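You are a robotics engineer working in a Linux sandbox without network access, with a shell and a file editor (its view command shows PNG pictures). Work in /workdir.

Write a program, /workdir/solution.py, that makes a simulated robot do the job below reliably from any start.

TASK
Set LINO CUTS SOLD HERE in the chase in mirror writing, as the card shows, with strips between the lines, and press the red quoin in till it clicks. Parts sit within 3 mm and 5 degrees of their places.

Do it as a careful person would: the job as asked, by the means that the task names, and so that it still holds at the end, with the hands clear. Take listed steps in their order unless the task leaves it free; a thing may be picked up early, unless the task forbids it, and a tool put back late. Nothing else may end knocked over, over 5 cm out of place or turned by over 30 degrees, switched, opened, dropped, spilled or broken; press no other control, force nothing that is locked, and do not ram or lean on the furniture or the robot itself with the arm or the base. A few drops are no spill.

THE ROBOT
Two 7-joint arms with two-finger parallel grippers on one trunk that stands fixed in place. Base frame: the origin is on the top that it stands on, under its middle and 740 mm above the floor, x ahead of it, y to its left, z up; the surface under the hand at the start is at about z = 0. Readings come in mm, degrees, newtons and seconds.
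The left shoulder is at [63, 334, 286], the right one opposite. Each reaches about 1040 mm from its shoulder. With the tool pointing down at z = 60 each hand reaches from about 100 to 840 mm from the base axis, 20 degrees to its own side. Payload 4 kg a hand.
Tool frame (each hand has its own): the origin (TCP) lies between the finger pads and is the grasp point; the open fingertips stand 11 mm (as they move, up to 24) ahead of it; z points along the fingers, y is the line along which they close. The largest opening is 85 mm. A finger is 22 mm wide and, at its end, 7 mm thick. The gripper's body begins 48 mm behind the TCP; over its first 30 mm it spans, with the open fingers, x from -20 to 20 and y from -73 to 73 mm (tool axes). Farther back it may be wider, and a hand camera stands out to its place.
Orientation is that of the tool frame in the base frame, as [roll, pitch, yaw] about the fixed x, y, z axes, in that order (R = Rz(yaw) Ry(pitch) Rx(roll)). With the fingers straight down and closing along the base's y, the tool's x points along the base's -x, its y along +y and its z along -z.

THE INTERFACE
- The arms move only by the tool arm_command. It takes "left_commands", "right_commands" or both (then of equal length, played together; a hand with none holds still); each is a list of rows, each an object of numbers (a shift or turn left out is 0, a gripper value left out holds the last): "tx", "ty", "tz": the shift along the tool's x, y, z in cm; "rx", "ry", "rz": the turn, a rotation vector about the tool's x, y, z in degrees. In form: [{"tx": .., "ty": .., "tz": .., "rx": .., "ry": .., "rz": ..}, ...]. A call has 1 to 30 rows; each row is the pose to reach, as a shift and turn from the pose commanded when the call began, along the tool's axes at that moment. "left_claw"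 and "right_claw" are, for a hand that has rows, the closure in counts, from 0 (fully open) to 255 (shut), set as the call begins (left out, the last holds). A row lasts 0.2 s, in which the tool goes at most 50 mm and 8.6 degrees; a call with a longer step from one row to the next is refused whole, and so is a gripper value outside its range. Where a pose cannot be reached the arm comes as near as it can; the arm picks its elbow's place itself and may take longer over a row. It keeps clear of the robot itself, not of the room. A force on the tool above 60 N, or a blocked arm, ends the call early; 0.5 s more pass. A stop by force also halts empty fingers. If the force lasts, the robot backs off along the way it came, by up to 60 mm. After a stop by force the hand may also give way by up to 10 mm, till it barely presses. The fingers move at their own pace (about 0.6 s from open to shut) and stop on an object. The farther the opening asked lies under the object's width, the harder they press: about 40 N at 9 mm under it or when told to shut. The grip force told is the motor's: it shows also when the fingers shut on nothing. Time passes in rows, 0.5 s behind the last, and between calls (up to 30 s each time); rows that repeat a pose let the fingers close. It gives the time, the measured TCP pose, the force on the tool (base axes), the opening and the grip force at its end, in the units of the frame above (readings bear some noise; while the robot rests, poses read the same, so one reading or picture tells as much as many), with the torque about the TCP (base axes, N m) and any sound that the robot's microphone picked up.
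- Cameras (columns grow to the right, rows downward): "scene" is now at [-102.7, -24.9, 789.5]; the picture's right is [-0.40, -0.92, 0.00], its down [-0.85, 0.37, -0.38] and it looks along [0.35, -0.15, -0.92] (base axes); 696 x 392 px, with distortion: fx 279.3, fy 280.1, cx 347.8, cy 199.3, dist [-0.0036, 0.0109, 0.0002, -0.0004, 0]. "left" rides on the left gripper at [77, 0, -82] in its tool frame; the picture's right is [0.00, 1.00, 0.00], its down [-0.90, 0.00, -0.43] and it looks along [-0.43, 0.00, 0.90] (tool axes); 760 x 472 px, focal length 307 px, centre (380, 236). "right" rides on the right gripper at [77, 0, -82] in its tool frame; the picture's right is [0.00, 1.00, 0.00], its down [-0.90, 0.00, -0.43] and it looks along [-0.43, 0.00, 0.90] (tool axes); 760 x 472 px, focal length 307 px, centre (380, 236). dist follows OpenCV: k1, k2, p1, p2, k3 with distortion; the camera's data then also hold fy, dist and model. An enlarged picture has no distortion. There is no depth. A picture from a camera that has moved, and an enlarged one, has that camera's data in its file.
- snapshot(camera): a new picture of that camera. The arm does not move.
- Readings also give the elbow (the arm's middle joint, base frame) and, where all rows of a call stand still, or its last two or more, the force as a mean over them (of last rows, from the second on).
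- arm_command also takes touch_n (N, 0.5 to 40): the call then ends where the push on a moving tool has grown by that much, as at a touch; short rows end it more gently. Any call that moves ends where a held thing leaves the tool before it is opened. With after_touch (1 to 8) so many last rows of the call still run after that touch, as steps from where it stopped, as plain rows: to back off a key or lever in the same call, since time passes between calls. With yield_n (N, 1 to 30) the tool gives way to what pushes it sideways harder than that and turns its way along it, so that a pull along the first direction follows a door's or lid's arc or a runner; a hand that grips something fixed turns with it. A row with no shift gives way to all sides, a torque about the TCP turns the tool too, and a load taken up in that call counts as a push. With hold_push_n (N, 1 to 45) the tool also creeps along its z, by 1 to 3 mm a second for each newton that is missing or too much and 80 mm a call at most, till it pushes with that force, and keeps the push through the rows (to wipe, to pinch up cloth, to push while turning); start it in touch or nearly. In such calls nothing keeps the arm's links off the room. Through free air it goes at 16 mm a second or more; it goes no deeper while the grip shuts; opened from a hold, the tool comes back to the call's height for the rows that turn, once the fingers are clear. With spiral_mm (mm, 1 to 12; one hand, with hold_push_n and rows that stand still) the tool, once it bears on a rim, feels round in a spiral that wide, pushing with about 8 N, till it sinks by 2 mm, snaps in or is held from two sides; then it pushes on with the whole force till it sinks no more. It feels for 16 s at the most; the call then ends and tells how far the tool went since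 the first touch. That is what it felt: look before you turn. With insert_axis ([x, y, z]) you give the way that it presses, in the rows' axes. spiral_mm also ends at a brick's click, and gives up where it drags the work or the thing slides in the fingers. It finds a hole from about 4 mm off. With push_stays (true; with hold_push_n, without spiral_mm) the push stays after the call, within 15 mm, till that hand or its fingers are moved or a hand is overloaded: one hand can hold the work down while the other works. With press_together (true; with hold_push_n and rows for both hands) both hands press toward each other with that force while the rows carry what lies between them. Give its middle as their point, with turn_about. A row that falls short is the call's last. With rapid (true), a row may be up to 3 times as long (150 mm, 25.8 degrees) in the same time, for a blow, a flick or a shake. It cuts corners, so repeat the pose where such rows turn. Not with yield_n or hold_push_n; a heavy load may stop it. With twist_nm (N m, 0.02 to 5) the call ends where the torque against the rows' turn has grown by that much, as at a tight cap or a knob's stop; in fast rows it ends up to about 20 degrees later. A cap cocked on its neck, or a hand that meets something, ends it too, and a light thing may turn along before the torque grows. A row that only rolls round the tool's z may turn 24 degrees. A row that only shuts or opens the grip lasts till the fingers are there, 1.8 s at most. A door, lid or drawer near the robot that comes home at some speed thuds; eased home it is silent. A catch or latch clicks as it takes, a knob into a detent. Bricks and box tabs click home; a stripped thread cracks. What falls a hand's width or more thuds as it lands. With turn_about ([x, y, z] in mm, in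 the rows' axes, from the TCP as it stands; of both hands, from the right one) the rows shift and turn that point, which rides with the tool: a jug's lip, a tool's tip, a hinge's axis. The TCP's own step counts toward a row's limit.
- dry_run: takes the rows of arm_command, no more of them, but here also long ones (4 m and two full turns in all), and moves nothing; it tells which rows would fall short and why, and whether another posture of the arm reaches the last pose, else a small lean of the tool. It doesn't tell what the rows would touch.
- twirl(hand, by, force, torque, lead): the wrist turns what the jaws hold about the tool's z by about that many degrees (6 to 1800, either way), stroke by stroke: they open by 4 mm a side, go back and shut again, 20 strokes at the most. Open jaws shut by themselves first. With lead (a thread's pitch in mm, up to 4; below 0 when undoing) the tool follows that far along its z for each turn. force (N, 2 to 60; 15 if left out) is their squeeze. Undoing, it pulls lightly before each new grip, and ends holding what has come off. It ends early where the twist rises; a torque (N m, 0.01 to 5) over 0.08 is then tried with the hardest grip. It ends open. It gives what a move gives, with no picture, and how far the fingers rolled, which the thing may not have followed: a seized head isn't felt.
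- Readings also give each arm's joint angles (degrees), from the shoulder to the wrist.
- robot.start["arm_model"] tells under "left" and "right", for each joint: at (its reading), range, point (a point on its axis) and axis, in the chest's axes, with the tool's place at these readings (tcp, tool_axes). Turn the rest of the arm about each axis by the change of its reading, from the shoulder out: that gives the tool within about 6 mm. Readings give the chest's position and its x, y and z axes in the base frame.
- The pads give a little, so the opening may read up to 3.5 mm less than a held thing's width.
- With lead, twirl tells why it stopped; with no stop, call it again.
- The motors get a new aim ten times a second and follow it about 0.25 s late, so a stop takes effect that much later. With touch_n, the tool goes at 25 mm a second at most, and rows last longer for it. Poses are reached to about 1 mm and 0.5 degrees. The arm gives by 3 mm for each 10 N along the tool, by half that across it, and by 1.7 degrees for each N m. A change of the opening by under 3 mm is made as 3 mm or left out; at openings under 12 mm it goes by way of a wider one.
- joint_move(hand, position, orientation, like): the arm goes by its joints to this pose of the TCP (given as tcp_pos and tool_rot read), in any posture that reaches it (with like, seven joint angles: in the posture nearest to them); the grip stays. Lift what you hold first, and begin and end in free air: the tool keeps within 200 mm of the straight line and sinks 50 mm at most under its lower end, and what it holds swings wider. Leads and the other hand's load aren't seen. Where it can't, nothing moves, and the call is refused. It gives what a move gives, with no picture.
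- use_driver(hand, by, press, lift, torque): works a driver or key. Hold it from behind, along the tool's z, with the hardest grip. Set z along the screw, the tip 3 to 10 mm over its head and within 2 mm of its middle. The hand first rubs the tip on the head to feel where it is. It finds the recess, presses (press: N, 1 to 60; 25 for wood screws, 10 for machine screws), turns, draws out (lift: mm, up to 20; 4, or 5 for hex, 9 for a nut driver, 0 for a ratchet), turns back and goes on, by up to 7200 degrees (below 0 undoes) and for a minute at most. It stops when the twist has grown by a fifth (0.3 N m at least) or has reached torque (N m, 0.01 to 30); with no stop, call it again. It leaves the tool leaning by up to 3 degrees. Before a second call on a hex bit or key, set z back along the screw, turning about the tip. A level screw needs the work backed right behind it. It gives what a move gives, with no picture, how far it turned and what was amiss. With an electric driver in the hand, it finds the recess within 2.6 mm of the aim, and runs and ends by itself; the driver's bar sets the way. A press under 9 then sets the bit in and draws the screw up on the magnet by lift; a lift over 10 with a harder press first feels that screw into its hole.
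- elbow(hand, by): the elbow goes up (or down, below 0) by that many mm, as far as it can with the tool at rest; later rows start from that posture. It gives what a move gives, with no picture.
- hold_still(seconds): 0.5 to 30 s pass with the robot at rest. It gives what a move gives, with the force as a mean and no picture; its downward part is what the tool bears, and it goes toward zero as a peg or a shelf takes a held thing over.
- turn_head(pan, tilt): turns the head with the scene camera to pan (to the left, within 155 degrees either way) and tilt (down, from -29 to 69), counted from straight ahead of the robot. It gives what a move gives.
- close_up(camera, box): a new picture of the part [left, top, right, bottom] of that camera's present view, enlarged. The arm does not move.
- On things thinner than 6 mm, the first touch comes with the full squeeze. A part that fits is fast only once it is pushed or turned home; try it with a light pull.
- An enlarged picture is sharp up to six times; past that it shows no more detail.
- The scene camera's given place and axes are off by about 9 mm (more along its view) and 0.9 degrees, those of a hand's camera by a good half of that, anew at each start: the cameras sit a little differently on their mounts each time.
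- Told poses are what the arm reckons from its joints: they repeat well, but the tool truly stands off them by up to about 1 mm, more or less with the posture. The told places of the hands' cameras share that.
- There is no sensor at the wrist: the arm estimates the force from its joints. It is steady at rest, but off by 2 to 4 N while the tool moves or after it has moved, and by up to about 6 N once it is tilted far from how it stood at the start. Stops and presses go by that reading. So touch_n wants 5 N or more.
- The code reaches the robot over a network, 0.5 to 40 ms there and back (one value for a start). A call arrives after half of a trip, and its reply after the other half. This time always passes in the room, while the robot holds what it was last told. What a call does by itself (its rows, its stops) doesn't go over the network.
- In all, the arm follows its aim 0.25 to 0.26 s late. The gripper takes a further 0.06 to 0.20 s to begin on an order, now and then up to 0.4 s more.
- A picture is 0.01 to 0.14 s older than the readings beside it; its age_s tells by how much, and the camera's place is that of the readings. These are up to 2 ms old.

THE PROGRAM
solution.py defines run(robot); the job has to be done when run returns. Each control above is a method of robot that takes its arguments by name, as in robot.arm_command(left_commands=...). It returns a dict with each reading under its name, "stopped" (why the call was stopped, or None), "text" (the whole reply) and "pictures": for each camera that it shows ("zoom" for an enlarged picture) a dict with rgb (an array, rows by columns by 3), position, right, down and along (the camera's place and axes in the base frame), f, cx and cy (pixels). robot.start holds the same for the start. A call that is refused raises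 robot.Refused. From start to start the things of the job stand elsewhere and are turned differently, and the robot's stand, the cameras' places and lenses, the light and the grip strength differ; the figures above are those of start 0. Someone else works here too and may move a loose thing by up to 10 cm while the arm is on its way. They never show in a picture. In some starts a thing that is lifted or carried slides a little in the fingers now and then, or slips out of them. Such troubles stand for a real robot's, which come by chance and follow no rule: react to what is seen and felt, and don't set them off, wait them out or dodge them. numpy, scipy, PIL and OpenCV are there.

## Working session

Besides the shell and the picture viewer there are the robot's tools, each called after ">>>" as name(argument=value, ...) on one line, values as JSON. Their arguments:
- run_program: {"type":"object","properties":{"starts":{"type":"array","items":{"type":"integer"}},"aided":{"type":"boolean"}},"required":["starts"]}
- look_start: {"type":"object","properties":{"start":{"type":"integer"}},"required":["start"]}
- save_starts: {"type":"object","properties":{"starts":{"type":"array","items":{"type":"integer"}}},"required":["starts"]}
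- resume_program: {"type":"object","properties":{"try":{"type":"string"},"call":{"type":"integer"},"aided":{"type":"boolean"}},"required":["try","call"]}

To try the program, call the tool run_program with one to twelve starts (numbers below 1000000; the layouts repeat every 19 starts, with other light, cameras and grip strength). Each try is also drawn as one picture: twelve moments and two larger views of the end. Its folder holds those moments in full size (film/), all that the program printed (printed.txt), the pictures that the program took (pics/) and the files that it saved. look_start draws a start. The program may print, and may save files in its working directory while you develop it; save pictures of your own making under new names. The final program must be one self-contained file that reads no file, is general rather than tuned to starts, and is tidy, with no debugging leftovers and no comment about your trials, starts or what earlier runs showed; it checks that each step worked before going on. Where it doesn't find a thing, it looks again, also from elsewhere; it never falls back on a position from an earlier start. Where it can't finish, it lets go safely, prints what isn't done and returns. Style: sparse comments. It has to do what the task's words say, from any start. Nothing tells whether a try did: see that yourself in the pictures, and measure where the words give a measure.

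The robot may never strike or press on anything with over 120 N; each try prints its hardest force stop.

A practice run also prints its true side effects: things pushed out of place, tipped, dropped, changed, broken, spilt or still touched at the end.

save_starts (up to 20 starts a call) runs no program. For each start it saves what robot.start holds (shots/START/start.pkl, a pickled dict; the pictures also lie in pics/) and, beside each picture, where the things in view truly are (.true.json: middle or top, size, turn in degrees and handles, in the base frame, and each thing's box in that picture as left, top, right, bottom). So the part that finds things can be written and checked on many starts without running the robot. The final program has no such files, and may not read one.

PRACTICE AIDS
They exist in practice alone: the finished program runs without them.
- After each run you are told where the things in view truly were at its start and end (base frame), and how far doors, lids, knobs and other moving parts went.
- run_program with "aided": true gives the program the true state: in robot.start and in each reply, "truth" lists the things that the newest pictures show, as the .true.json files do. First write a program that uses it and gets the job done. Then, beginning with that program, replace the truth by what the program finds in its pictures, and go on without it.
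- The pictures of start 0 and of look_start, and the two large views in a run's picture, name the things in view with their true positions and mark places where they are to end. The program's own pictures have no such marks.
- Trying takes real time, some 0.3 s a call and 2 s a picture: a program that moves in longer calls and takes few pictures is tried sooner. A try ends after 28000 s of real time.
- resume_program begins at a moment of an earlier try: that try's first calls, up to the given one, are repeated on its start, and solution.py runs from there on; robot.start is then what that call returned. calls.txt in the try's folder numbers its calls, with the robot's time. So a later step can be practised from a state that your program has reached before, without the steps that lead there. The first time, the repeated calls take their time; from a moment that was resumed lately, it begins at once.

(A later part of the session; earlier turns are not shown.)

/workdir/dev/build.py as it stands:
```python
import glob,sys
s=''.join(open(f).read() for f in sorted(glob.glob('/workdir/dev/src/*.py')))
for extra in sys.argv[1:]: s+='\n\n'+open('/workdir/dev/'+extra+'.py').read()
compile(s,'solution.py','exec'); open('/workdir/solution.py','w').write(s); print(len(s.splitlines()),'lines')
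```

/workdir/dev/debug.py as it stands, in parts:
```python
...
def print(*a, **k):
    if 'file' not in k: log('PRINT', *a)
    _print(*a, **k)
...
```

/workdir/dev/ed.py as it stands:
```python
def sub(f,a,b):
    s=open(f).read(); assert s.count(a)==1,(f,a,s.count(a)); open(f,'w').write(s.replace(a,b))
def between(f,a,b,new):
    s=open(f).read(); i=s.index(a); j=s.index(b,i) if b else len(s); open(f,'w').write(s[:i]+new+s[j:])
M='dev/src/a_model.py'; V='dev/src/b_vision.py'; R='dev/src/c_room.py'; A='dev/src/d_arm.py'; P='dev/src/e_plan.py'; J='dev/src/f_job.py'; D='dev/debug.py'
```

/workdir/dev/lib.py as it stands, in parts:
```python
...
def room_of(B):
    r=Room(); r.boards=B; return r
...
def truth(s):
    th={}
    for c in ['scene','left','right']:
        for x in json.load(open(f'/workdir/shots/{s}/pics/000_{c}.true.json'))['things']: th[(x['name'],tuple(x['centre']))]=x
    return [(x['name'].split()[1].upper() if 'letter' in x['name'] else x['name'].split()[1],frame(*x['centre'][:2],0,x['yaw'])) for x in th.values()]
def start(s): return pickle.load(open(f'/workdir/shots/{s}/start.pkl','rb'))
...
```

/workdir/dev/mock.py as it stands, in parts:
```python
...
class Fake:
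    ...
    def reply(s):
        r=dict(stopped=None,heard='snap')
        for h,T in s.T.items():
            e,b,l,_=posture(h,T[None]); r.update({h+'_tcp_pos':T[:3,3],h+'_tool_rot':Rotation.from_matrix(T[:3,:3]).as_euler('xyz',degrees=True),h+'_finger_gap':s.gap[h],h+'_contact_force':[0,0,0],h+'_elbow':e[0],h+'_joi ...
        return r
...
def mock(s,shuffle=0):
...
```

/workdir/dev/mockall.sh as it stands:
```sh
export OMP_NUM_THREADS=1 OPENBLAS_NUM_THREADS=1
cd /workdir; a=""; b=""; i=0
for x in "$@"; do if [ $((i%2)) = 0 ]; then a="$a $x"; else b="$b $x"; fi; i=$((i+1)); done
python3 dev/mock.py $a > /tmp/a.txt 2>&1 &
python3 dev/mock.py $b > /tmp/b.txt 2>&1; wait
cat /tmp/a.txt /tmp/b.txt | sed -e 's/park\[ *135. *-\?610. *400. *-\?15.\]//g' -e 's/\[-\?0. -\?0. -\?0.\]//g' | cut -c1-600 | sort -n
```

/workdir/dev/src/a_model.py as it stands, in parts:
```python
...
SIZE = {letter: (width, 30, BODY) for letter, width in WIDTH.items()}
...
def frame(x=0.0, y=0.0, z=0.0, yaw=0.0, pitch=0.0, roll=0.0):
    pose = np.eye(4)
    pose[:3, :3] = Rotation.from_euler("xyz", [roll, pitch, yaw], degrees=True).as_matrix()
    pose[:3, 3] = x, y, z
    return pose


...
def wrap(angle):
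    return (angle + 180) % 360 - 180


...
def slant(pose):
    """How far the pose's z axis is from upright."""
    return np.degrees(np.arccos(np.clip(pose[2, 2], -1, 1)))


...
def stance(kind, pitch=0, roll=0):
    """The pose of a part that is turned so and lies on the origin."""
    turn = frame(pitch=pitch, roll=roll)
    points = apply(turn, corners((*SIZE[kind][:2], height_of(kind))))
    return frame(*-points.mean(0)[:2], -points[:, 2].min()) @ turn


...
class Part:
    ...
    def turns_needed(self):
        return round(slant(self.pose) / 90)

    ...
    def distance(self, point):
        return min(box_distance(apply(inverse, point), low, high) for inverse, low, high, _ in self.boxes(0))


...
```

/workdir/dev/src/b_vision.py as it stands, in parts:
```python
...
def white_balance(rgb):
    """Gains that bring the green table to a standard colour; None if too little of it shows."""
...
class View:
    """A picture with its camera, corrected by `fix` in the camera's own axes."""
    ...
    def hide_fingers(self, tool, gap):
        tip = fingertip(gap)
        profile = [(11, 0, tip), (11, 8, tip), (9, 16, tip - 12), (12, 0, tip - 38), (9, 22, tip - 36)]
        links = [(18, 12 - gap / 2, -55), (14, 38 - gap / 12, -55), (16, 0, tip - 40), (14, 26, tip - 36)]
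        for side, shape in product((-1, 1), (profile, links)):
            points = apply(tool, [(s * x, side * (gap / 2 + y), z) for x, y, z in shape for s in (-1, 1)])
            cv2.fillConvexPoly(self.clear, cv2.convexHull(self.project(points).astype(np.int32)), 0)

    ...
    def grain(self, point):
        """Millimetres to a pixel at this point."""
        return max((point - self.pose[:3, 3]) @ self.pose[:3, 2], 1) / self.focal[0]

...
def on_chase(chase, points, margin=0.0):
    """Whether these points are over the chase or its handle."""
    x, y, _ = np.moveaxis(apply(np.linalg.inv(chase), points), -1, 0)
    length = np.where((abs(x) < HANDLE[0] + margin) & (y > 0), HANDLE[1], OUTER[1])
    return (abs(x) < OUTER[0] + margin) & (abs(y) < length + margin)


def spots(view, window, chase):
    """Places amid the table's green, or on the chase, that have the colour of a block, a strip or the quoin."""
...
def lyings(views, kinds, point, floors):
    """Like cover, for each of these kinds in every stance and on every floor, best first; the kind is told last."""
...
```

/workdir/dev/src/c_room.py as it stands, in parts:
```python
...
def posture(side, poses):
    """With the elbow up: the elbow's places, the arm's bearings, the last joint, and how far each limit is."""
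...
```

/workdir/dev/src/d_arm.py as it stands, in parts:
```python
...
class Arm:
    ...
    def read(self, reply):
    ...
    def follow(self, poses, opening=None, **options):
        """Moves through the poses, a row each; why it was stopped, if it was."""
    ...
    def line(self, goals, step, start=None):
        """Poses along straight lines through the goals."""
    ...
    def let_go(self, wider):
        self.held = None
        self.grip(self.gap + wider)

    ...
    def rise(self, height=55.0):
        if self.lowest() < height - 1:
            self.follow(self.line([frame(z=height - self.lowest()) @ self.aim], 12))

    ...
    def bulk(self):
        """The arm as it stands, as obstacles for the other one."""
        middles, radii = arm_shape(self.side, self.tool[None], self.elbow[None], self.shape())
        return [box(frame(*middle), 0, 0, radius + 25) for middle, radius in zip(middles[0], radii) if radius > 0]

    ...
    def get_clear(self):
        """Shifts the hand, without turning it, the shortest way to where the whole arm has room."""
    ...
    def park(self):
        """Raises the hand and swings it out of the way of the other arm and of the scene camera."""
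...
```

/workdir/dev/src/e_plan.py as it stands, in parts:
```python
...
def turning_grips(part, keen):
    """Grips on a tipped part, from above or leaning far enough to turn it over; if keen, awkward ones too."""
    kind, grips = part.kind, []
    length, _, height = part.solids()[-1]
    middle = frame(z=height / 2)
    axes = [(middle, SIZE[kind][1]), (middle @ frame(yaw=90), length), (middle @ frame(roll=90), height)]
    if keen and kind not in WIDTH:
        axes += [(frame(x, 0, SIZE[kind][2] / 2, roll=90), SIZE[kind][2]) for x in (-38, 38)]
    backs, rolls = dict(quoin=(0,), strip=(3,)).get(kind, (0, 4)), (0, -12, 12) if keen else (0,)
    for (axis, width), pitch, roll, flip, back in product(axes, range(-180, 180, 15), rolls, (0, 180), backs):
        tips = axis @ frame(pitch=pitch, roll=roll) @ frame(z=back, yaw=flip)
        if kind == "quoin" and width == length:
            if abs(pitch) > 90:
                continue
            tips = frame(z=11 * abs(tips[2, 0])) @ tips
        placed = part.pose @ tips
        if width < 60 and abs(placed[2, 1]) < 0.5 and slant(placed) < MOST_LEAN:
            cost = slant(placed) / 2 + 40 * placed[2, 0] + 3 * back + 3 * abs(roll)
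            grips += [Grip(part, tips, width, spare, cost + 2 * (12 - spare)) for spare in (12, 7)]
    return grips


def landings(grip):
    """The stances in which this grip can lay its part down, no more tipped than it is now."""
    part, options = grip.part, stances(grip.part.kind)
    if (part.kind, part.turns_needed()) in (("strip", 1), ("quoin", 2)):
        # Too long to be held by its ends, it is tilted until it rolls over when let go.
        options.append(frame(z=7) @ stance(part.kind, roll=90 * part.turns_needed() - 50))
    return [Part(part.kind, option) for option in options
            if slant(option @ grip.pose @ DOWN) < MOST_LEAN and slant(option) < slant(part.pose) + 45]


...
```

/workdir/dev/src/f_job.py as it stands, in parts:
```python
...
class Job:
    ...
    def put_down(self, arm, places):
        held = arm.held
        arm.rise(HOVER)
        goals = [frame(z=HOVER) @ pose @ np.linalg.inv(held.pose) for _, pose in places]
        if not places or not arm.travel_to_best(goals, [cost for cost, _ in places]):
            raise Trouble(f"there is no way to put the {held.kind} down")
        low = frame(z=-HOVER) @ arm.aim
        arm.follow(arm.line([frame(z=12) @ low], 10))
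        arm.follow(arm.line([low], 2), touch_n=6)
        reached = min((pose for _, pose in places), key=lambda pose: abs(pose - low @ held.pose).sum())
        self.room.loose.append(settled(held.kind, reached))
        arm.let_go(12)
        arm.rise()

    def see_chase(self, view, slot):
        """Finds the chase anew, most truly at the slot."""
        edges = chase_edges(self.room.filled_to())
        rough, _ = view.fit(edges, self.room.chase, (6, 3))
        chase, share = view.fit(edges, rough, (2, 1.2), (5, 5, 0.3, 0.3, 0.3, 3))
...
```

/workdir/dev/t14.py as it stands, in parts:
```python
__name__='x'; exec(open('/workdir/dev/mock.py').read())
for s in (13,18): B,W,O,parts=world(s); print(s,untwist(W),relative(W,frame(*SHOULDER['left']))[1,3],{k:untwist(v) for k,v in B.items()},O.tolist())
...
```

```bash
cd /workdir; grep -v "^\[[0-9]* [0-9]*s\]     " runs/038_start227/log.txt | cut -c1-160 | sed -n 14,60p; grep -A16 "approach right quoin" runs/038_start227/log.txt | sed -n 1,40p | cut -c1-190; cat dev/t20.py | head -30
```

```text
[11 16s] take_stock -> done 19
[11 16s] survey quoin [ 553.  -165.5   24. ] slant 180
[23 38s] survey -> quoin [ 551.71 -164.47   24.  ] slant 180 z [ 0.  0. -1.]
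[23 38s] fetch quoin
[26 47s] approach left quoin [ 551.7 -164.5   30.   100. ] tool [ 551. -158.   39.  100.  -15.   -3.] open 46
[34 54s] approach -> True [ 551.7 -164.5   30.   100. ] slant 180.0
[37 57s] put_down 
[51 73s] put_down -> [ 405.7 -140.    34.7  -30. ] slant 90
[51 73s] survey quoin [ 402.75 -145.24   34.71] slant 90
[67 99s] survey -> quoin [ 394.69 -157.11   22.25] slant 164 z [-0.12 -0.24 -0.96]
[67 99s] fetch quoin
[71 109s] approach right quoin [ 395.4 -155.7   28.   149.7] tool [ 391. -150.   36.  152.  -21.   -6.] open 46
[76 115s] approach -> True [ 395.4 -155.7   28.   149.7] slant 164.4
[79 118s] put_down 
[95 133s] put_down -> [ 360.  -255.7   34.7 -120. ] slant 90
[95 133s] survey quoin [ 354.76 -252.75   34.71] slant 90
[106 154s] survey -> quoin [ 302.39 -222.66    6.  ] slant 0 z [0. 0. 1.]
[106 154s] approach left quoin [ 302.4 -222.7    0.    60. ] tool [ 302. -223.   48. -120.    0.    0.] open 36
[112 165s] approach -> True [ 302.7 -222.5    0.    60.9] slant 0.0
[115 168s] place quoin
[116 168s]   HELD first quoin [-0.39  0.36  0.   -0.    0.   -0.39] [0.49]
[126 178s]   fit see_chase (2, 1.2) [ 0.14  0.1   0.12  0.32  0.21 -0.21] 0.61
[127 178s]   HELD later quoin [ 0.26 -0.07 -3.81 -0.04  0.19 -0.05] [0.4, 0.4, 0.82, 0.8, 0.8, 0.63, 0.63, 0.63]
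[138 206s]   SET quoin [-0.  0.  0.] 0 
[141 207s]   SET L [-0.28  0.31  0.42] 0.94 
[141 207s]   SET I [-0.19  0.61  0.22] 0.93 
[141 207s]   SET N [-0.27  0.45  0.2 ] 0.92 
[141 207s]   SET O [-0.64  0.15 -0.64] 0.91 
[141 208s]   SET C [-0.31 -0.07  0.48] 1.0 
[141 208s]   SET U [-0.24 -0.33 -0.1 ] 1.0 
[141 208s]   SET T [-0.36 -0.22  0.15] 0.99 
[141 208s]   SET S [-0.55  0.08  1.49] 0.98 
[141 208s]   SET S [-0.12 -0.31  1.73] 0.99 
[141 208s]   SET O [-0.2  -0.3   0.08] 1.0 
[141 208s]   SET L [-0.39 -0.19 -0.65] 1.0 
[141 208s]   SET D [-0.71 -0.2  -0.38] 1.0 
[141 208s]   SET H [-0.1  -0.93 -0.14] 1.0 
[141 208s]   SET E [-0.25 -0.68  0.24] 0.99 
[141 208s]   SET R [-0.43 -0.85  0.05] 0.94 
[141 208s]   SET E [-1.07 -0.74 -0.06] 0.88 
[141 208s]   SET quoin [0. 0. 0.] 0 
[144 210s] PRINT Done: the lines are set and the quoin has clicked in.
[71 109s] approach right quoin [ 395.4 -155.7   28.   149.7] tool [ 391. -150.   36.  152.  -21.   -6.] open 46
[72 111s]     elbow [-47  12  37  81  -8  89   8] [164.1, -715.3, 380.5] 
[73 113s]     r 11 {'right_claw': 118} [283.0, -419.7, 222.1] [175.3, -10.8, -50.2] F [-0.4, -0.6, 1.9] gap 46.1 q [-15  -7  -6 131  13  51 -49] 
[74 114s]     r 11 {'right_claw': 118} [390.2, -151.1, 77.8] [163.6, -15.4, -26.2] F [-0.5, -0.4, 1.5] gap 46.1 q [  28   38  -23  110   41   55 -108] 
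[75 115s]     elbow [  32   37  -18  111   38   53 -104] [390.1, -151.3, 78.1] 
[76 115s] approach -> True [ 395.4 -155.7   28.   149.7] slant 164.4
[77 117s]     r 3  [390.8, -150.0, 63.8] [163.7, -15.4, -26.3] F [0.4, -0.3, 1.6] gap 46.1 q [  33   39  -17  111   39   51 -106] 
[78 118s]     r 8 {'touch_n': 8} [391.3, -150.0, 35.6] [163.6, -15.4, -26.3] F [0.6, -0.2, 2.0] gap 46.1 q [  34   42  -15  112   41   47 -108] 
[79 118s]     r 3 {'right_claw': 224} [391.2, -150.0, 35.5] [163.7, -15.4, -25.8] F [1.0, -0.3, 2.8] gap 23.5 q [  34   42  -15  112   42   47 -108] 
[79 118s] put_down 
[80 120s]     r 5  [391.5, -150.0, 72.7] [163.7, -15.3, -25.8] F [0.6, -1.1, 0.0] gap 23.5 q [  33   38  -16  111   38   52 -104] 
[81 120s]     elbow [ 42  37  -4 111  30  48 -96] [391.4, -150.1, 72.6] 
[82 122s]     r 5  [384.9, -173.8, 75.3] [171.5, 0.7, -11.0] F [1.4, -1.6, 1.0] gap 23.5 q [ 18  33 -18 115  23  42 -62] 
[83 122s]     elbow [ 18  33 -17 115  23  42 -62] [384.9, -173.8, 74.9] 
[84 123s]     r 5  [377.2, -201.8, 76.5] [-172.1, 10.8, 9.3] F [2.4, -1.3, -0.1] gap 23.5 q [-10  37 -34 114  15  44 -23] 
[85 124s]     elbow [  1  34 -18 115   1  42  -9] [377.5, -201.6, 76.5] 
[86 125s]     r 5  [371.0, -229.0, 79.4] [-151.7, 8.4, 30.2] F [1.0, 0.8, 0.8] gap 23.5 q [-21  42 -30 110  -4  51  26] 
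# look_around's pieces on the start pictures: where the quoin lies
exec(open('/workdir/dev/lib.py').read())
ims=[]; Q={}
for s in range(19):
    d=start(s); best=None; ch=[x for k,x in truth(s) if k=='chase'][0]@frame(y=-16.3); B,W,O,_=pickle.load(open(f'/workdir/dev/world{s}.pkl','rb')); out=[]
    for h in ('scene','left','right'):
        p=d['pictures'][h]; g=white_balance(p['rgb'])
        if g is None: continue
        v=View(p,np.zeros(6),g)
        if h!='scene': v.hide_fingers(frame(*d[h+'_tcp_pos'],*d[h+'_tool_rot'][::-1]),85)
        v.boards=B
        seen=[]
        for n,q in spots(v,(O.min(0),O.max(0)),ch):
            if n=='quoin' and not on_chase(ch,q) and all(x.distance(q)>11 for x in seen):
                t=time.time(); up=identify(v,n,q); a,sh,pose,k=best_lying(v,['quoin'],q,(0,)); seen.append(Part(k,pose))
                out.append(f'{h} g{v.grain(q):.1f} up={bool(up)} {a:.0f} {sh:.2f} s{slant(pose):.0f} {pose[:2,3].round()} {yaw_of(pose):.0f} t{time.time()-t:.1f}')
                if sh>0.4 and (best is None or v.grain(q)<best[0]): best=(v.grain(q),v,pose,p)
    print(s,' | '.join(out))
    if best:
        _,v,pose,p=best; u,w=v.project(pose[:3,3]); r=80/best[0]
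        im=cv2.warpAffine(p['rgb'][:,:,::-1],np.array([[r/110,0,u-r],[0,r/110,w-r]]),(220,220),flags=cv2.INTER_CUBIC|cv2.WARP_INVERSE_MAP)
        for c in (v.project(apply(pose,np.vstack([corners(SIZE['quoin']),corners(KNOB)[1::2]])))-(u-r,w-r))*110/r: cv2.circle(im,tuple(c.round().astype(int)),1,(255,255,0),-1)
        if slant(pose)>45: Q[s]=Part('quoin',pose).middle()[:2]
    else: im=np.zeros((220,220,3),np.uint8)
    cv2.putText(im,str(s),(4,14),0,0.5,(0,255,255),1); ims.append(im)
montage(ims,7); pickle.dump(Q,open('/workdir/dev/quoins.pkl','wb'))
```

```bash
cd /workdir; cat > /tmp/e.py <<'EOF'
exec(open('/workdir/dev/ed.py').read())
sub(P,'''    middle = frame(z=height / 2)
    axes = [(middle, SIZE[kind][1]), (middle @ frame(yaw=90), length), (middle @ frame(roll=90), height)]
''','''    middle = frame(z=height / 2)
    body = frame(z=9) if kind == "quoin" else middle
    axes = [(body, SIZE[kind][1]), (middle @ frame(yaw=90), length), (middle @ frame(roll=90), height)]
''')
sub(P,'''    if (part.kind, part.turns_needed()) in (("strip", 1), ("quoin", 2)):
        # Too long to be held by its ends, it is tilted until it rolls over when let go.
        options.append(frame(z=7) @ stance(part.kind, roll=90 * part.turns_needed() - 50))
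''','''    for kind, turns, lift, roll in (("strip", 1, 7, 40), ("quoin", 2, -2, 130)):
        # Too long to be held by its ends, it is tilted until it rolls over when let go.
        if part.kind == kind and part.turns_needed() == turns:
            options.append(frame(z=lift) @ stance(kind, roll=roll))
''')
sub(J,'''        arm.let_go(12)
        arm.rise()

    def see_chase''','''        arm.let_go(12)
        if abs(arm.aim[2, 1]) > 0.5:
            # One finger is under the part and would lift it again.
            arm.follow(arm.line([arm.aim @ frame(z=-14)], 3))
        arm.rise()

    def see_chase''')
EOF
python3 /tmp/e.py; python3 dev/build.py debug res227
```

```text
2060 lines
```

>>> resume_program(try="035_start227", call=770)

```text
start 227: the program ran to its end; ended at 1600 s after 182 calls; force stops 0; side effects: none; picture: runs/039_start227/film.png
truly, at the start (base frame, mm): type chase middle [300.0, -41.0, 9.0], turned -54.0 degrees; letter l block middle [304.0, -367.0, 12.0], turned 47.0 degrees; letter i block middle [508.0, -238.0, 12.0], turned 117.0 degrees; letter n block middle [108.0, -170.0, 12.0], turned -142.0 degrees; letter o block middle [392.0, -455.0, 12.0], turned 97.0 degrees; spacing strip middle [223.0, 95.0, 6.0], turned -45.0 degrees; letter c block middle [80.0, -44.0, 12.0], turned -56.0 degrees; letter u block middle [180.0, 51.0, 12.0], turned -132.0 degrees; letter t block middle [483.0, -78.0, 12.0], turned 82.0 degrees; letter s block middle [107.0, 91.0, 12.0], turned -49.0 degrees; spacing strip middle [179.0, 214.0, 6.0], turned -134.0 degrees; letter s block middle [14.0, 113.0, 12.0], turned -101.0 degrees; letter o block middle [607.0, -175.0, 12.0], turned 57.0 degrees; letter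 l block middle [342.0, -234.0, 12.0], turned -28.0 degrees; letter d block middle [354.0, -298.0, 12.0], turned 136.0 degrees; spacing strip middle [464.0, -156.0, 6.0], turned -39.0 degrees
truly, at the end (base frame, mm): type chase middle [300.0, -41.0, 9.0], turned -54.0 degrees; letter l block middle [271.0, -48.0, 18.0], turned -54.0 degrees; letter i block middle [363.0, -18.0, 18.0], turned -54.0 degrees; letter n block middle [349.0, 1.0, 18.0], turned 126.0 degrees; letter o block middle [286.0, -69.0, 18.0], turned -54.0 degrees; spacing strip middle [296.0, -44.0, 12.0], turned 126.0 degrees; letter c block middle [337.0, -61.0, 18.0], turned -54.0 degrees; letter u block middle [322.0, -39.0, 18.0], turned -54.0 degrees; letter t block middle [306.0, -18.0, 18.0], turned -54.0 degrees; letter s block middle [293.0, 1.0, 18.0], turned 126.0 degrees; spacing strip middle [259.0, -71.0, 12.0], turned 126.0 degrees; letter s block middle [301.0, -89.0, 18.0], turned 126.0 degrees; letter o block middle [331.0, 26.0, 18.0], turned -54.0 degrees; letter l block middle [375.0, -34.0, 18.0], turned -54.0 degrees; letter d block middle [256.0, -27.0, 18.0], turned -54.0 degrees; spacing strip middle [334.0, -17.0, 12.0], turned 126.0 degrees
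Done: the lines are set and the quoin has clicked in.
calls 182, 276 s
```

```bash
cd /workdir; grep -v "^\[[0-9]* [0-9]*s\]     " runs/039_start227/log.txt | grep -v SET | cut -c1-160 | sed -n 10,60p; grep -B8 "put_down ->" runs/039_start227/log.txt | sed -n 1,9p | cut -c1-190; cat dev/drops.py
```

```text
[11 14s] take_stock -> done 19
[11 14s] survey quoin [ 553.  -165.5   24. ] slant 180
[23 35s] survey -> quoin [ 551.71 -164.47   24.  ] slant 180 z [ 0.  0. -1.]
[23 35s] fetch quoin
[26 52s] approach right quoin [ 551.7 -164.5   30.   100. ] tool [ 552. -164.   45.  -80.    0.   -0.] open 46
[29 60s] approach -> True [ 551.7 -164.5   30.   100. ] slant 180.0
[32 62s] put_down 
[40 82s] put_down -> [225.  75.  30. 150.] slant 180
[40 82s] survey quoin [225.  75.  24.] slant 180
[54 104s] survey -> quoin [224.56  74.64  24.  ] slant 180 z [ 0.  0. -1.]
[54 104s] fetch quoin
[57 118s] approach right quoin [224.6  74.6  30.  150. ] tool [225.  75.  45. -30.   0.   0.] open 36
[60 124s] approach -> True [224.6  74.6  30.  150. ] slant 180.0
[63 126s] put_down 
[91 160s] put_down -> [ 450.  -136.5   25.7  180. ] slant 90
[91 160s] survey quoin [ 450.   -130.49   25.71] slant 90
[117 188s] survey -> quoin [ 450.63 -139.7    10.25] slant 97 z [ 0.    0.99 -0.12]
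[117 188s] fetch quoin
[120 198s] approach left quoin [ 450.6 -145.7   11.   180. ] tool [ 451. -106.   22.   90.  -52.   -0.] open 68
[129 204s] approach -> True [ 450.6 -145.7   11.   180. ] slant 97.0
[132 207s] put_down 
[146 227s] put_down -> [225.  75.   0. -60.] slant 0
[146 227s] approach left quoin [225.  75.   0. -60.] tool [225.  75.  48. 120.   0.   0.] open 36
[151 231s] approach -> True [224.6  75.    0.  -60.1] slant 0.0
[154 234s] place quoin
[155 234s]   HELD first quoin [ 0.13  0.33  0.   -0.    0.   -0.29] [0.38]
[165 245s]   HELD later quoin [ 0.05  0.05  0.26  0.    0.06 -0.14] [0.98, 1.0, 0.74, 0.63, 0.0, 0.0, 0.0, 0.2]
[182 276s] PRINT Done: the lines are set and the quoin has clicked in.
[33 63s]     r 4  [551.8, -164.7, 70.9] [179.9, 0.0, 100.1] F [1.2, -0.8, -0.3] gap 22.1 q [  8  45 -18  89  17  49  68] 
[34 75s]     r 17  [347.5, 118.7, 96.3] [166.4, -7.8, 64.3] F [0.8, -0.1, 0.2] gap 22.1 q [ 70  39   7  96  15  39 -12] 
[35 78s]     r 17  [225.3, 73.9, 88.9] [179.8, -0.3, 150.3] F [1.1, -1.6, 1.1] gap 22.1 q [ 49  37 -27 105  23  43  62] 
[36 79s]     elbow [ 55  35 -18 106  15  41  69] [225.3, 74.2, 88.5] 
[37 80s]     r 4  [224.7, 73.5, 58.1] [179.9, -0.3, 150.2] F [1.3, -0.3, 0.7] gap 22.1 q [ 56  38 -17 107  17  37  67] 
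[38 81s]     r 7 {'touch_n': 6} [224.9, 74.1, 46.4] [179.9, -0.3, 150.2] F [0.7, -0.2, 1.1] gap 22.1 q [ 57  40 -16 107  17  35  67] 
[39 82s]     r 3 {'right_claw': 154} [224.9, 74.1, 46.4] [179.9, -0.3, 150.2] F [0.7, -0.4, 1.8] gap 34.1 q [ 57  40 -16 107  17  35  67] 
[40 82s]     r 4  [224.8, 74.0, 78.7] [179.9, -0.3, 150.2] F [1.6, -0.4, 0.4] gap 34.1 q [ 56  36 -16 106  14  40  70] 
[40 82s] put_down -> [225.  75.  30. 150.] slant 180
_ARM = {}
_place = Job.place; _travel = Arm.travel
def _drop_place(self, arm, slot, flip):
    if 'rng' not in _ARM:
        _ARM['rng'] = np.random.default_rng(int(self.robot.start['pictures']['scene']['rgb'].astype(int).sum()) % 100000)
        _ARM['slots'] = set(_ARM['rng'].choice(20, 4, replace=False).tolist())
    index = self.slots.index(slot)
    _ARM['on'] = index in _ARM['slots']; _ARM['slots'].discard(index)
    return _place(self, arm, slot, flip)
def _drop_travel(self, goal, opening=None):
    if not (self.held and _ARM.pop('on', False)): return _travel(self, goal, opening)
    stops = self.route(goal, opening, self.room.shunned()) or self.route(goal, opening)
    poses = np.vstack([between(a, b, 8) for a, b in zip(stops, stops[1:])] + [[goal]])
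    left = np.cumsum(np.linalg.norm(np.diff(poses[::-1, :3, 3], axis=0), axis=1))[::-1]
    d = _ARM['rng'].uniform(5, 90); cut = int(np.argmax(left < d))
    _travel(self, poses[cut], opening)
    kind = self.held.kind; where = relative(self.room.chase, self.tool @ self.held.pose)
    rest = list(poses[cut::3])[:6] + [goal]; rest = self.line([rest[-2]], 30)
    self.follow(rest, self.width + 8); self.held = None
    self.follow([self.aim] * 3, max(self.width - 12, 0))
    log('DROP', kind, round(d), _p(where))
    _ARM['report'] = kind
    raise Trouble(f'(injected) {kind} dropped')
Job.place = _drop_place; Arm.travel = _drop_travel
_stock = Job.take_stock
def _stock2(self):
    _stock(self)
    if self.robot.truth and _ARM.get('report'):
        kind = _ARM.pop('report')
        for t in self.robot.truth:
            n = t['name'].split()
            if (n[1].upper() == kind or n[1] == kind): log('TRUTH', t['name'], t['centre'], t.get('yaw'), relative(self.room.chase, frame(*t['centre']))[:3, 3].round())
Job.take_stock = _stock2
```

```bash
cd /workdir; ls shots | wc -l; cat > dev/t81.py <<'EOF'
exec(open('/workdir/dev/lib.py').read())
from collections import Counter as C
tally=C()
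for s in range(5000,5060):
    try: d=start(s)
    except Exception: continue
    ch=[x for k,x in truth(s) if k=='chase']
    if not ch: continue
    ch=ch[0]@frame(y=-16.3); B,W,O,_=pickle.load(open(f'/workdir/dev/world{s%19}.pkl','rb')); room=room_of(B); room.chase=ch
    for h in ('scene','left','right'):
        p=d['pictures'][h]; g=white_balance(p['rgb'])
        if g is None: continue
        v=View(p,np.zeros(6),g,room)
        if h!='scene': v.hide_fingers(frame(*d[h+'_tcp_pos'],*d[h+'_tool_rot'][::-1]),85)
        seen=[]
        for n,q in spots(v,(O.min(0),O.max(0)),ch):
            if n=='quoin' and not on_chase(ch,q,30) and all(x.distance(q)>11 for x in seen):
                L=lyings([v],('quoin',),q,(0,)); seen.append(Part('quoin',L[0][2]))
                old=[l for l in L if slant(l[2])<170][0]
                if max(L[0][1],old[1])>0.4:
                    tally[('scene' if h=='scene' else 'hand',round(slant(old[2])),round(slant(L[0][2])))]+=1
                    if old is not L[0]: print(s,h,round(v.grain(q),1),[(round(l[0]),round(l[1],2),round(slant(l[2]))) for l in L],q.round())
print(sorted(tally.items()))
EOF
timeout 550 python3 dev/t81.py
```

```text
119
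[(('hand', 0, 0), 29), (('hand', 90, 90), 42), (('scene', 0, 0), 14), (('scene', 90, 90), 28)]
```

```bash
cd /workdir; timeout 575 bash dev/mockall.sh $(seq 0 18) | cut -c1-260
```

```text
0   park[164. 716. 380. -15.] park[ 164. -716.  380.   15.] cal5 cal5 lL/10 lL lI/10 lI rN/10 rN lO ls rC rU lT rS rs rS rO rO rL/20 rL rD rs - lE lR lE rq | len 12869 high 0 top 100 rows 3024 calls 337 cpu 29
1  [ 0. 30.  0.] park[164. 716. 380. -15.] park[ 164. -716.  380.   15.] cal5 cal5 rL rI lN lO ls rC/22 rC lU rT/10 rT rS rs rS/10 rS rO rL rD ls lH lE - - lq/30 lq | len 9094 high 0 top 94 rows 2794 calls 322 cpu 27
2 [  0. -30. -30.] [ 0. 30.  0.] park[799. 200. 470.  80.] park[ 164. -716.  380.   15.] cal5 rL/20 rL rI rN rO rs rC rU rT rS rs rs rS rO/50 rO rL/20 rL rD rs/10 rs - rE rR - - | len 9072 high 0 top 93 rows 2464 calls 304 cpu 18
3   park[164. 716. 380. -15.] park[ 164. -716.  380.   15.] cal5 cal5 - - rN rO/20 lO ls lC lU rT lS ls lS/20 lS rO/10 lO - rD ls lH/10 lH lE lR - rq survey lq/45 lq | len 9508 high 20 top 209 rows 2867 calls 331 cpu 55
4   park[164. 716. 380. -15.] park[ 164. -716.  380.   15.] cal5 cal5 rL lI lN rO ls lC/10 lC lU rT rS ls rS/10 lS rO lO rL/10 lL lD ls/10 ls - lE lR - rq lq | len 12251 high 0 top 136 rows 3185 calls 347 cpu 38
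5   park[164. 716. 380. -15.] park[ 164. -716.  380.   15.] cal5 cal5 rL - rN rO rs rC/10 rC lU - lS ls lS rO lO rL/10 lL - rs ls rH/10 lH rE lE lR - rq lq | len 10340 high 12 top 168 rows 3017 calls 344 cpu 45
6  [ -0. -60.   0.] park[164. 716. 380. -15.] park[ 164. -716.  380.   15.] cal5 cal5 rL rI lN lO ls lC/10 lC lU rT lS rs rS/10 rS rO lL lD ls rH rE - - rq | len 10567 high 0 top 92 rows 2679 calls 299 cpu 22
7   park[164. 716. 380. -15.] park[ 164. -716.  380.   15.] cal5 cal5 rL rI lN lO rs lC rU/10 rU rT rS rs rS lO/30 rO lL rD/10 rD ls - rE - - lq/30 lq | len 11798 high 0 top 112 rows 2911 calls 339 cpu 27
8   park[164. 716. 380. -15.] park[ 164. -716.  380.   15.] cal5 cal5 lL/10 lL rO/14 rI/14 rI rN/10 rN rO ls lC lU rT/20 rT rS ls lS lO/40 lO - rD ls lH lE lR - lq/45 lq | len 12098 high 3 top 155 rows 3139 calls 377 cpu 52
9 [ 30. -30.   0.] [-30.   0.   0.] park[784. 136. 470.  75.] park[ 164. -716.  380.   15.] cal5 rL rI/20 rI rN rO rs rC rC rU rT/20 rT rS rs rS/10 rS rO/60 rO rL rD rs - rE - - rq/22 rq | len 11562 high 3 top 155 rows 2608 calls 325 cpu 22
10  [-30.  60.   0.] park[164. 716. 380. -15.] park[ 164. -716.  380.   15.] cal5 cal5 rL rI lN lN lO ls lC rU lT/10 lT lS rs rS lO/20 rO rL/20 rL rD ls - - - - lq/30 lq | len 10309 high 6 top 166 rows 2910 calls 322 cpu 34
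11   park[164. 716. 380. -15.] park[ 164. -716.  380.   15.] cal5 cal5 rL rI rN rO rs rC rU lT/10 lT lS ls rS/10 lS rO/20 lO lL lD rs - rE - - lq/45 lq | len 9532 high 0 top 120 rows 2665 calls 309 cpu 27
12 [ -0. -30.   0.] [ 0. 30.  0.] park[927. 177. 470.  80.] park[ 164. -716.  380.   15.] cal5 rL rI/20 rI rN rO rs rC rU rT rS rs rS rO/30 rO rL/50 rL rD rs rH rE rR - - | len 10347 high 0 top 89 rows 2317 calls 303 cpu 20
13   park[333. 231. 400.  70.] park[ 164. -716.  380.   15.] cal5 cal5 rL rI lN rO rs lC/10 rC rU rT rS rs lS rO lL rD ls - rE lR - rq | len 9241 high 0 top 118 rows 2447 calls 336 cpu 13
14  [ 0. 30.  0.] park[164. 716. 380. -15.] park[ 164. -716.  380.   15.] cal5 cal5 lL lI lN rO rs rC lU lT rT rS rs lS lO lL/10 rL lD/10 rD rs - rE - - rq/6 | len 9568 high 0 top 97 rows 2764 calls 296 cpu 23
15   park[164. 716. 380. -15.] park[ 164. -716.  380.   15.] cal5 cal5 rL lI lN rO rs lC/10 lC lU lT rS rs rS lO/10 lO - lD ls lH rE/10 lE lR - lq/45 lq | len 11475 high 28 top 301 rows 2750 calls 332 cpu 35
16  [-0. 90. -0.] park[164. 716. 380. -15.] park[ 164. -716.  380.   15.] cal5 cal5 rL lI rN rO rs lC lU lT lS ls - lO/10 rO rL rD rs rH rE lR - rq/30 rq | len 10941 high 0 top 91 rows 2690 calls 303 cpu 21
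17 [  0. -30.   0.] [ 0. 30.  0.] park[937. 253. 470.  85.] park[ 164. -716.  380.   15.] cal5 rL rI/20 rI rN rO rs rC rU rT/40 rT rS rs rS rO rL/20 rL rD/10 rD rs rH rE rR - rL/30 rq/31 rq | len 11786 high 0 top 93 rows 2988 calls 389 cpu 30
18   park[423. 161. 380.  65.] park[ 164. -716.  380.   15.] cal5 cal5 lL rI lN/20 lN rO rs lC/20 lC rU rT rS/20 rS rs lS/30 lS rO rL/10 rL rD rs lH lE - lE rq/45 lq | len 10533 high 23 top 278 rows 3017 calls 454 cpu 45
```

```bash
cd /workdir; cut -c1-220 dev/mock.py | head -50
```

```text
# kinematic mock: checks that planning gets through every layout
exec(open('/workdir/dev/lib.py').read())
import os
class Fake:
    def __init__(s,st):
        s.start=st; s.Refused=KeyError; s.T={h:frame(*st[h+'_tcp_pos'],*st[h+'_tool_rot'][::-1]) for h in('left','right')}; s.gap=dict(left=85.,right=85.); s.rows=0; s.calls=0; s.hold=None; s.len=s.high=s.top=0; s.carry=
    def reply(s):
        r=dict(stopped=None,heard='snap')
        for h,T in s.T.items():
            e,b,l,_=posture(h,T[None]); r.update({h+'_tcp_pos':T[:3,3],h+'_tool_rot':Rotation.from_matrix(T[:3,:3]).as_euler('xyz',degrees=True),h+'_finger_gap':s.gap[h],h+'_contact_force':[0,0,0],h+'_elbow':e[0],h+'_joi
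        return r
    def arm_command(s,**k):
        h='left' if 'left_commands' in k else 'right'; rows=k[h+'_commands']; s.rows+=len(rows); s.calls+=1
        prev=np.eye(4)
        for r in rows:
            P=twist(np.array([r[x] for x in('tx','ty','tz','rx','ry','rz')])*[10,10,10,1,1,1]); d=untwist(relative(prev,P)); prev=P
            if np.linalg.norm(d[:3])>50 or np.linalg.norm(d[3:])>8.6: print('   TOO LONG',d)
        if s.carry(h):
            pts=[s.T[h][:3,3]]+[(s.T[h]@twist(np.array([r[x] for x in('tx','ty','tz','rx','ry','rz')])*[10,10,10,1,1,1]))[:3,3] for r in rows]; pts=np.array(pts)
            s.len+=np.linalg.norm(np.diff(pts,axis=0),axis=1).sum(); s.high+=(pts[1:,2]>150).sum(); s.top=max(s.top,pts[:,2].max())
        s.T[h]=s.T[h]@P
        if h+'_claw' in k: s.gap[h]=max(np.interp(-k[h+'_claw'],-np.array((255,220,190,160,100,0)),(0,11.2,22,32,52,85.2)),s.hold or 0)
        return s.reply()
    def elbow(s,**k): return s.reply()
    def turn_head(s,**k): return s.reply()
def parts_of(s):
    d=start(s); P=[Part(k,p) for k,p in truth(s) if k in SIZE]; Q=[]
    for p in P:
        if all(apart(p.pose,q.pose)>10 for q in Q): Q.append(p)
    for h in('left','right'):
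        p=d['pictures'][h]; g=white_balance(p['rgb'])
        if g is None: continue
        v=View(p,np.zeros(6),g); v.hide_fingers(frame(*d[h+'_tcp_pos'],*d[h+'_tool_rot'][::-1]),85)
        for n,q in spots(v,(np.array([-200,-850]),np.array([1100,850])),frame(5000)):
            x=identify(v,kinds_of(n),q)
            if x and all(apart(x.pose,q.pose)>20 for q in Q): Q.append(x)
    return Q
def world(s):
    f=f'/workdir/dev/world{s}.pkl'
    if not os.path.exists(f):
        d=start(s); p=d['pictures']['scene']; B={}; v=View(p,np.zeros(6),white_balance(p['rgb']),room_of(B))
        for n in BOARDS:
            b,sc=find_board(v,n)
            if sc>.45: B[n]=b
        pickle.dump((B,find_wall(v,B),table_outline(v),[(p.kind,p.pose) for p in parts_of(s)]),open(f,'wb'))
    return pickle.load(open(f,'rb'))
QUOIN=pickle.load(open('/workdir/dev/quoins.pkl','rb')) if os.path.exists('/workdir/dev/quoins.pkl') else {}
class Blind:
    def unscreened(s,p): return np.ones(1,bool)
def hook(job,slot): pass
```

```bash
cd /workdir; cat > dev/t82.py <<'EOF'
# start phase on the saved start poses: get_clear and park, with the true start joints
src=open('/workdir/dev/mock.py').read(); exec(src[:src.index('def parts_of')])
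import sys
class F2(Fake):
    def __init__(s,st):
        s.start=st; s.Refused=KeyError; s.T={h:frame(*st[h+'_tcp_pos'],*st[h+'_tool_rot'][::-1]) for h in('left','right')}; s.gap=dict(left=85.,right=85.); s.rows=s.calls=0; s.hold=None; s.len=s.high=s.top=0; s.carry=lambda h:False; s.early=True
    def reply(s):
        r=Fake.reply(s)
        for h in ('left','right'):
            if h in s.frozen: r[h+'_joint angles']=s.start[h+'_joint angles']; r[h+'_elbow']=s.start[h+'_elbow']
        return r
    def joint_move(s,**k): return s.reply()
bad=0; W=[]
for s in range(int(sys.argv[1]),int(sys.argv[2])):
    d=start(s); p=d['pictures']['scene']; B={}; v=View(p,np.zeros(6),white_balance(p['rgb']),room_of(B))
    B,Wl,O,_=pickle.load(open(f'/workdir/dev/world{s%19}.pkl','rb'))
    ch=[x for k,x in truth(s) if k=='chase'][0]; ch0=[x for k,x in truth(s%19) if k=='chase'][0]; T=ch@np.linalg.inv(ch0)
    for drop in ((),('card',)):
        r=F2(d); r.frozen={'left','right'}; job=Job(r); room=job.room; room.chase=ch@frame(y=-16.3); room.boards={k:T@b for k,b in B.items() if k not in drop}; room.wall=T@Wl
        try:
            for a in job.arms: a.get_clear(); a.at_rest=a.bulk()
            for a in job.arms:
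                _,_,l,_=posture(a.side,a.aim[None]); w=a.last_joint+wrap(l[0]-a.last_joint); W.append(round(w))
                rt=a.route
                def route(*x,a=a,rt=rt):
                    way=rt(*x)
                    if way is not None: r.frozen.discard(a.side)
                    return way
                a.route=route; a.park()
        except Trouble as t: bad+=1; print(s,s%19,drop,t,flush=True)
W=np.abs(W); print('bad',bad,'wound>165',(W>165).sum(),'>180',(W>180).sum(),'of',len(W))
EOF
export OMP_NUM_THREADS=1 OPENBLAS_NUM_THREADS=1; (timeout 560 python3 dev/t82.py 5000 5050 > /tmp/a.txt 2>&1 & timeout 560 python3 dev/t82.py 5050 5100 > /tmp/b.txt 2>&1; wait); tail -20 /tmp/a.txt /tmp/b.txt
```

```text
tail: option used in invalid context -- 2
```

```bash
cd /workdir; cat /tmp/a.txt /tmp/b.txt | tail -n 30
```

```text
bad 0 wound>165 4 >180 4 of 200
bad 0 wound>165 0 >180 0 of 200
```

```bash
cd /workdir; awk 'length>120' dev/src/*.py; rm -rf dev/src_040; cp -r dev/src dev/src_040; python3 dev/build.py debug
```

```text
2048 lines
```

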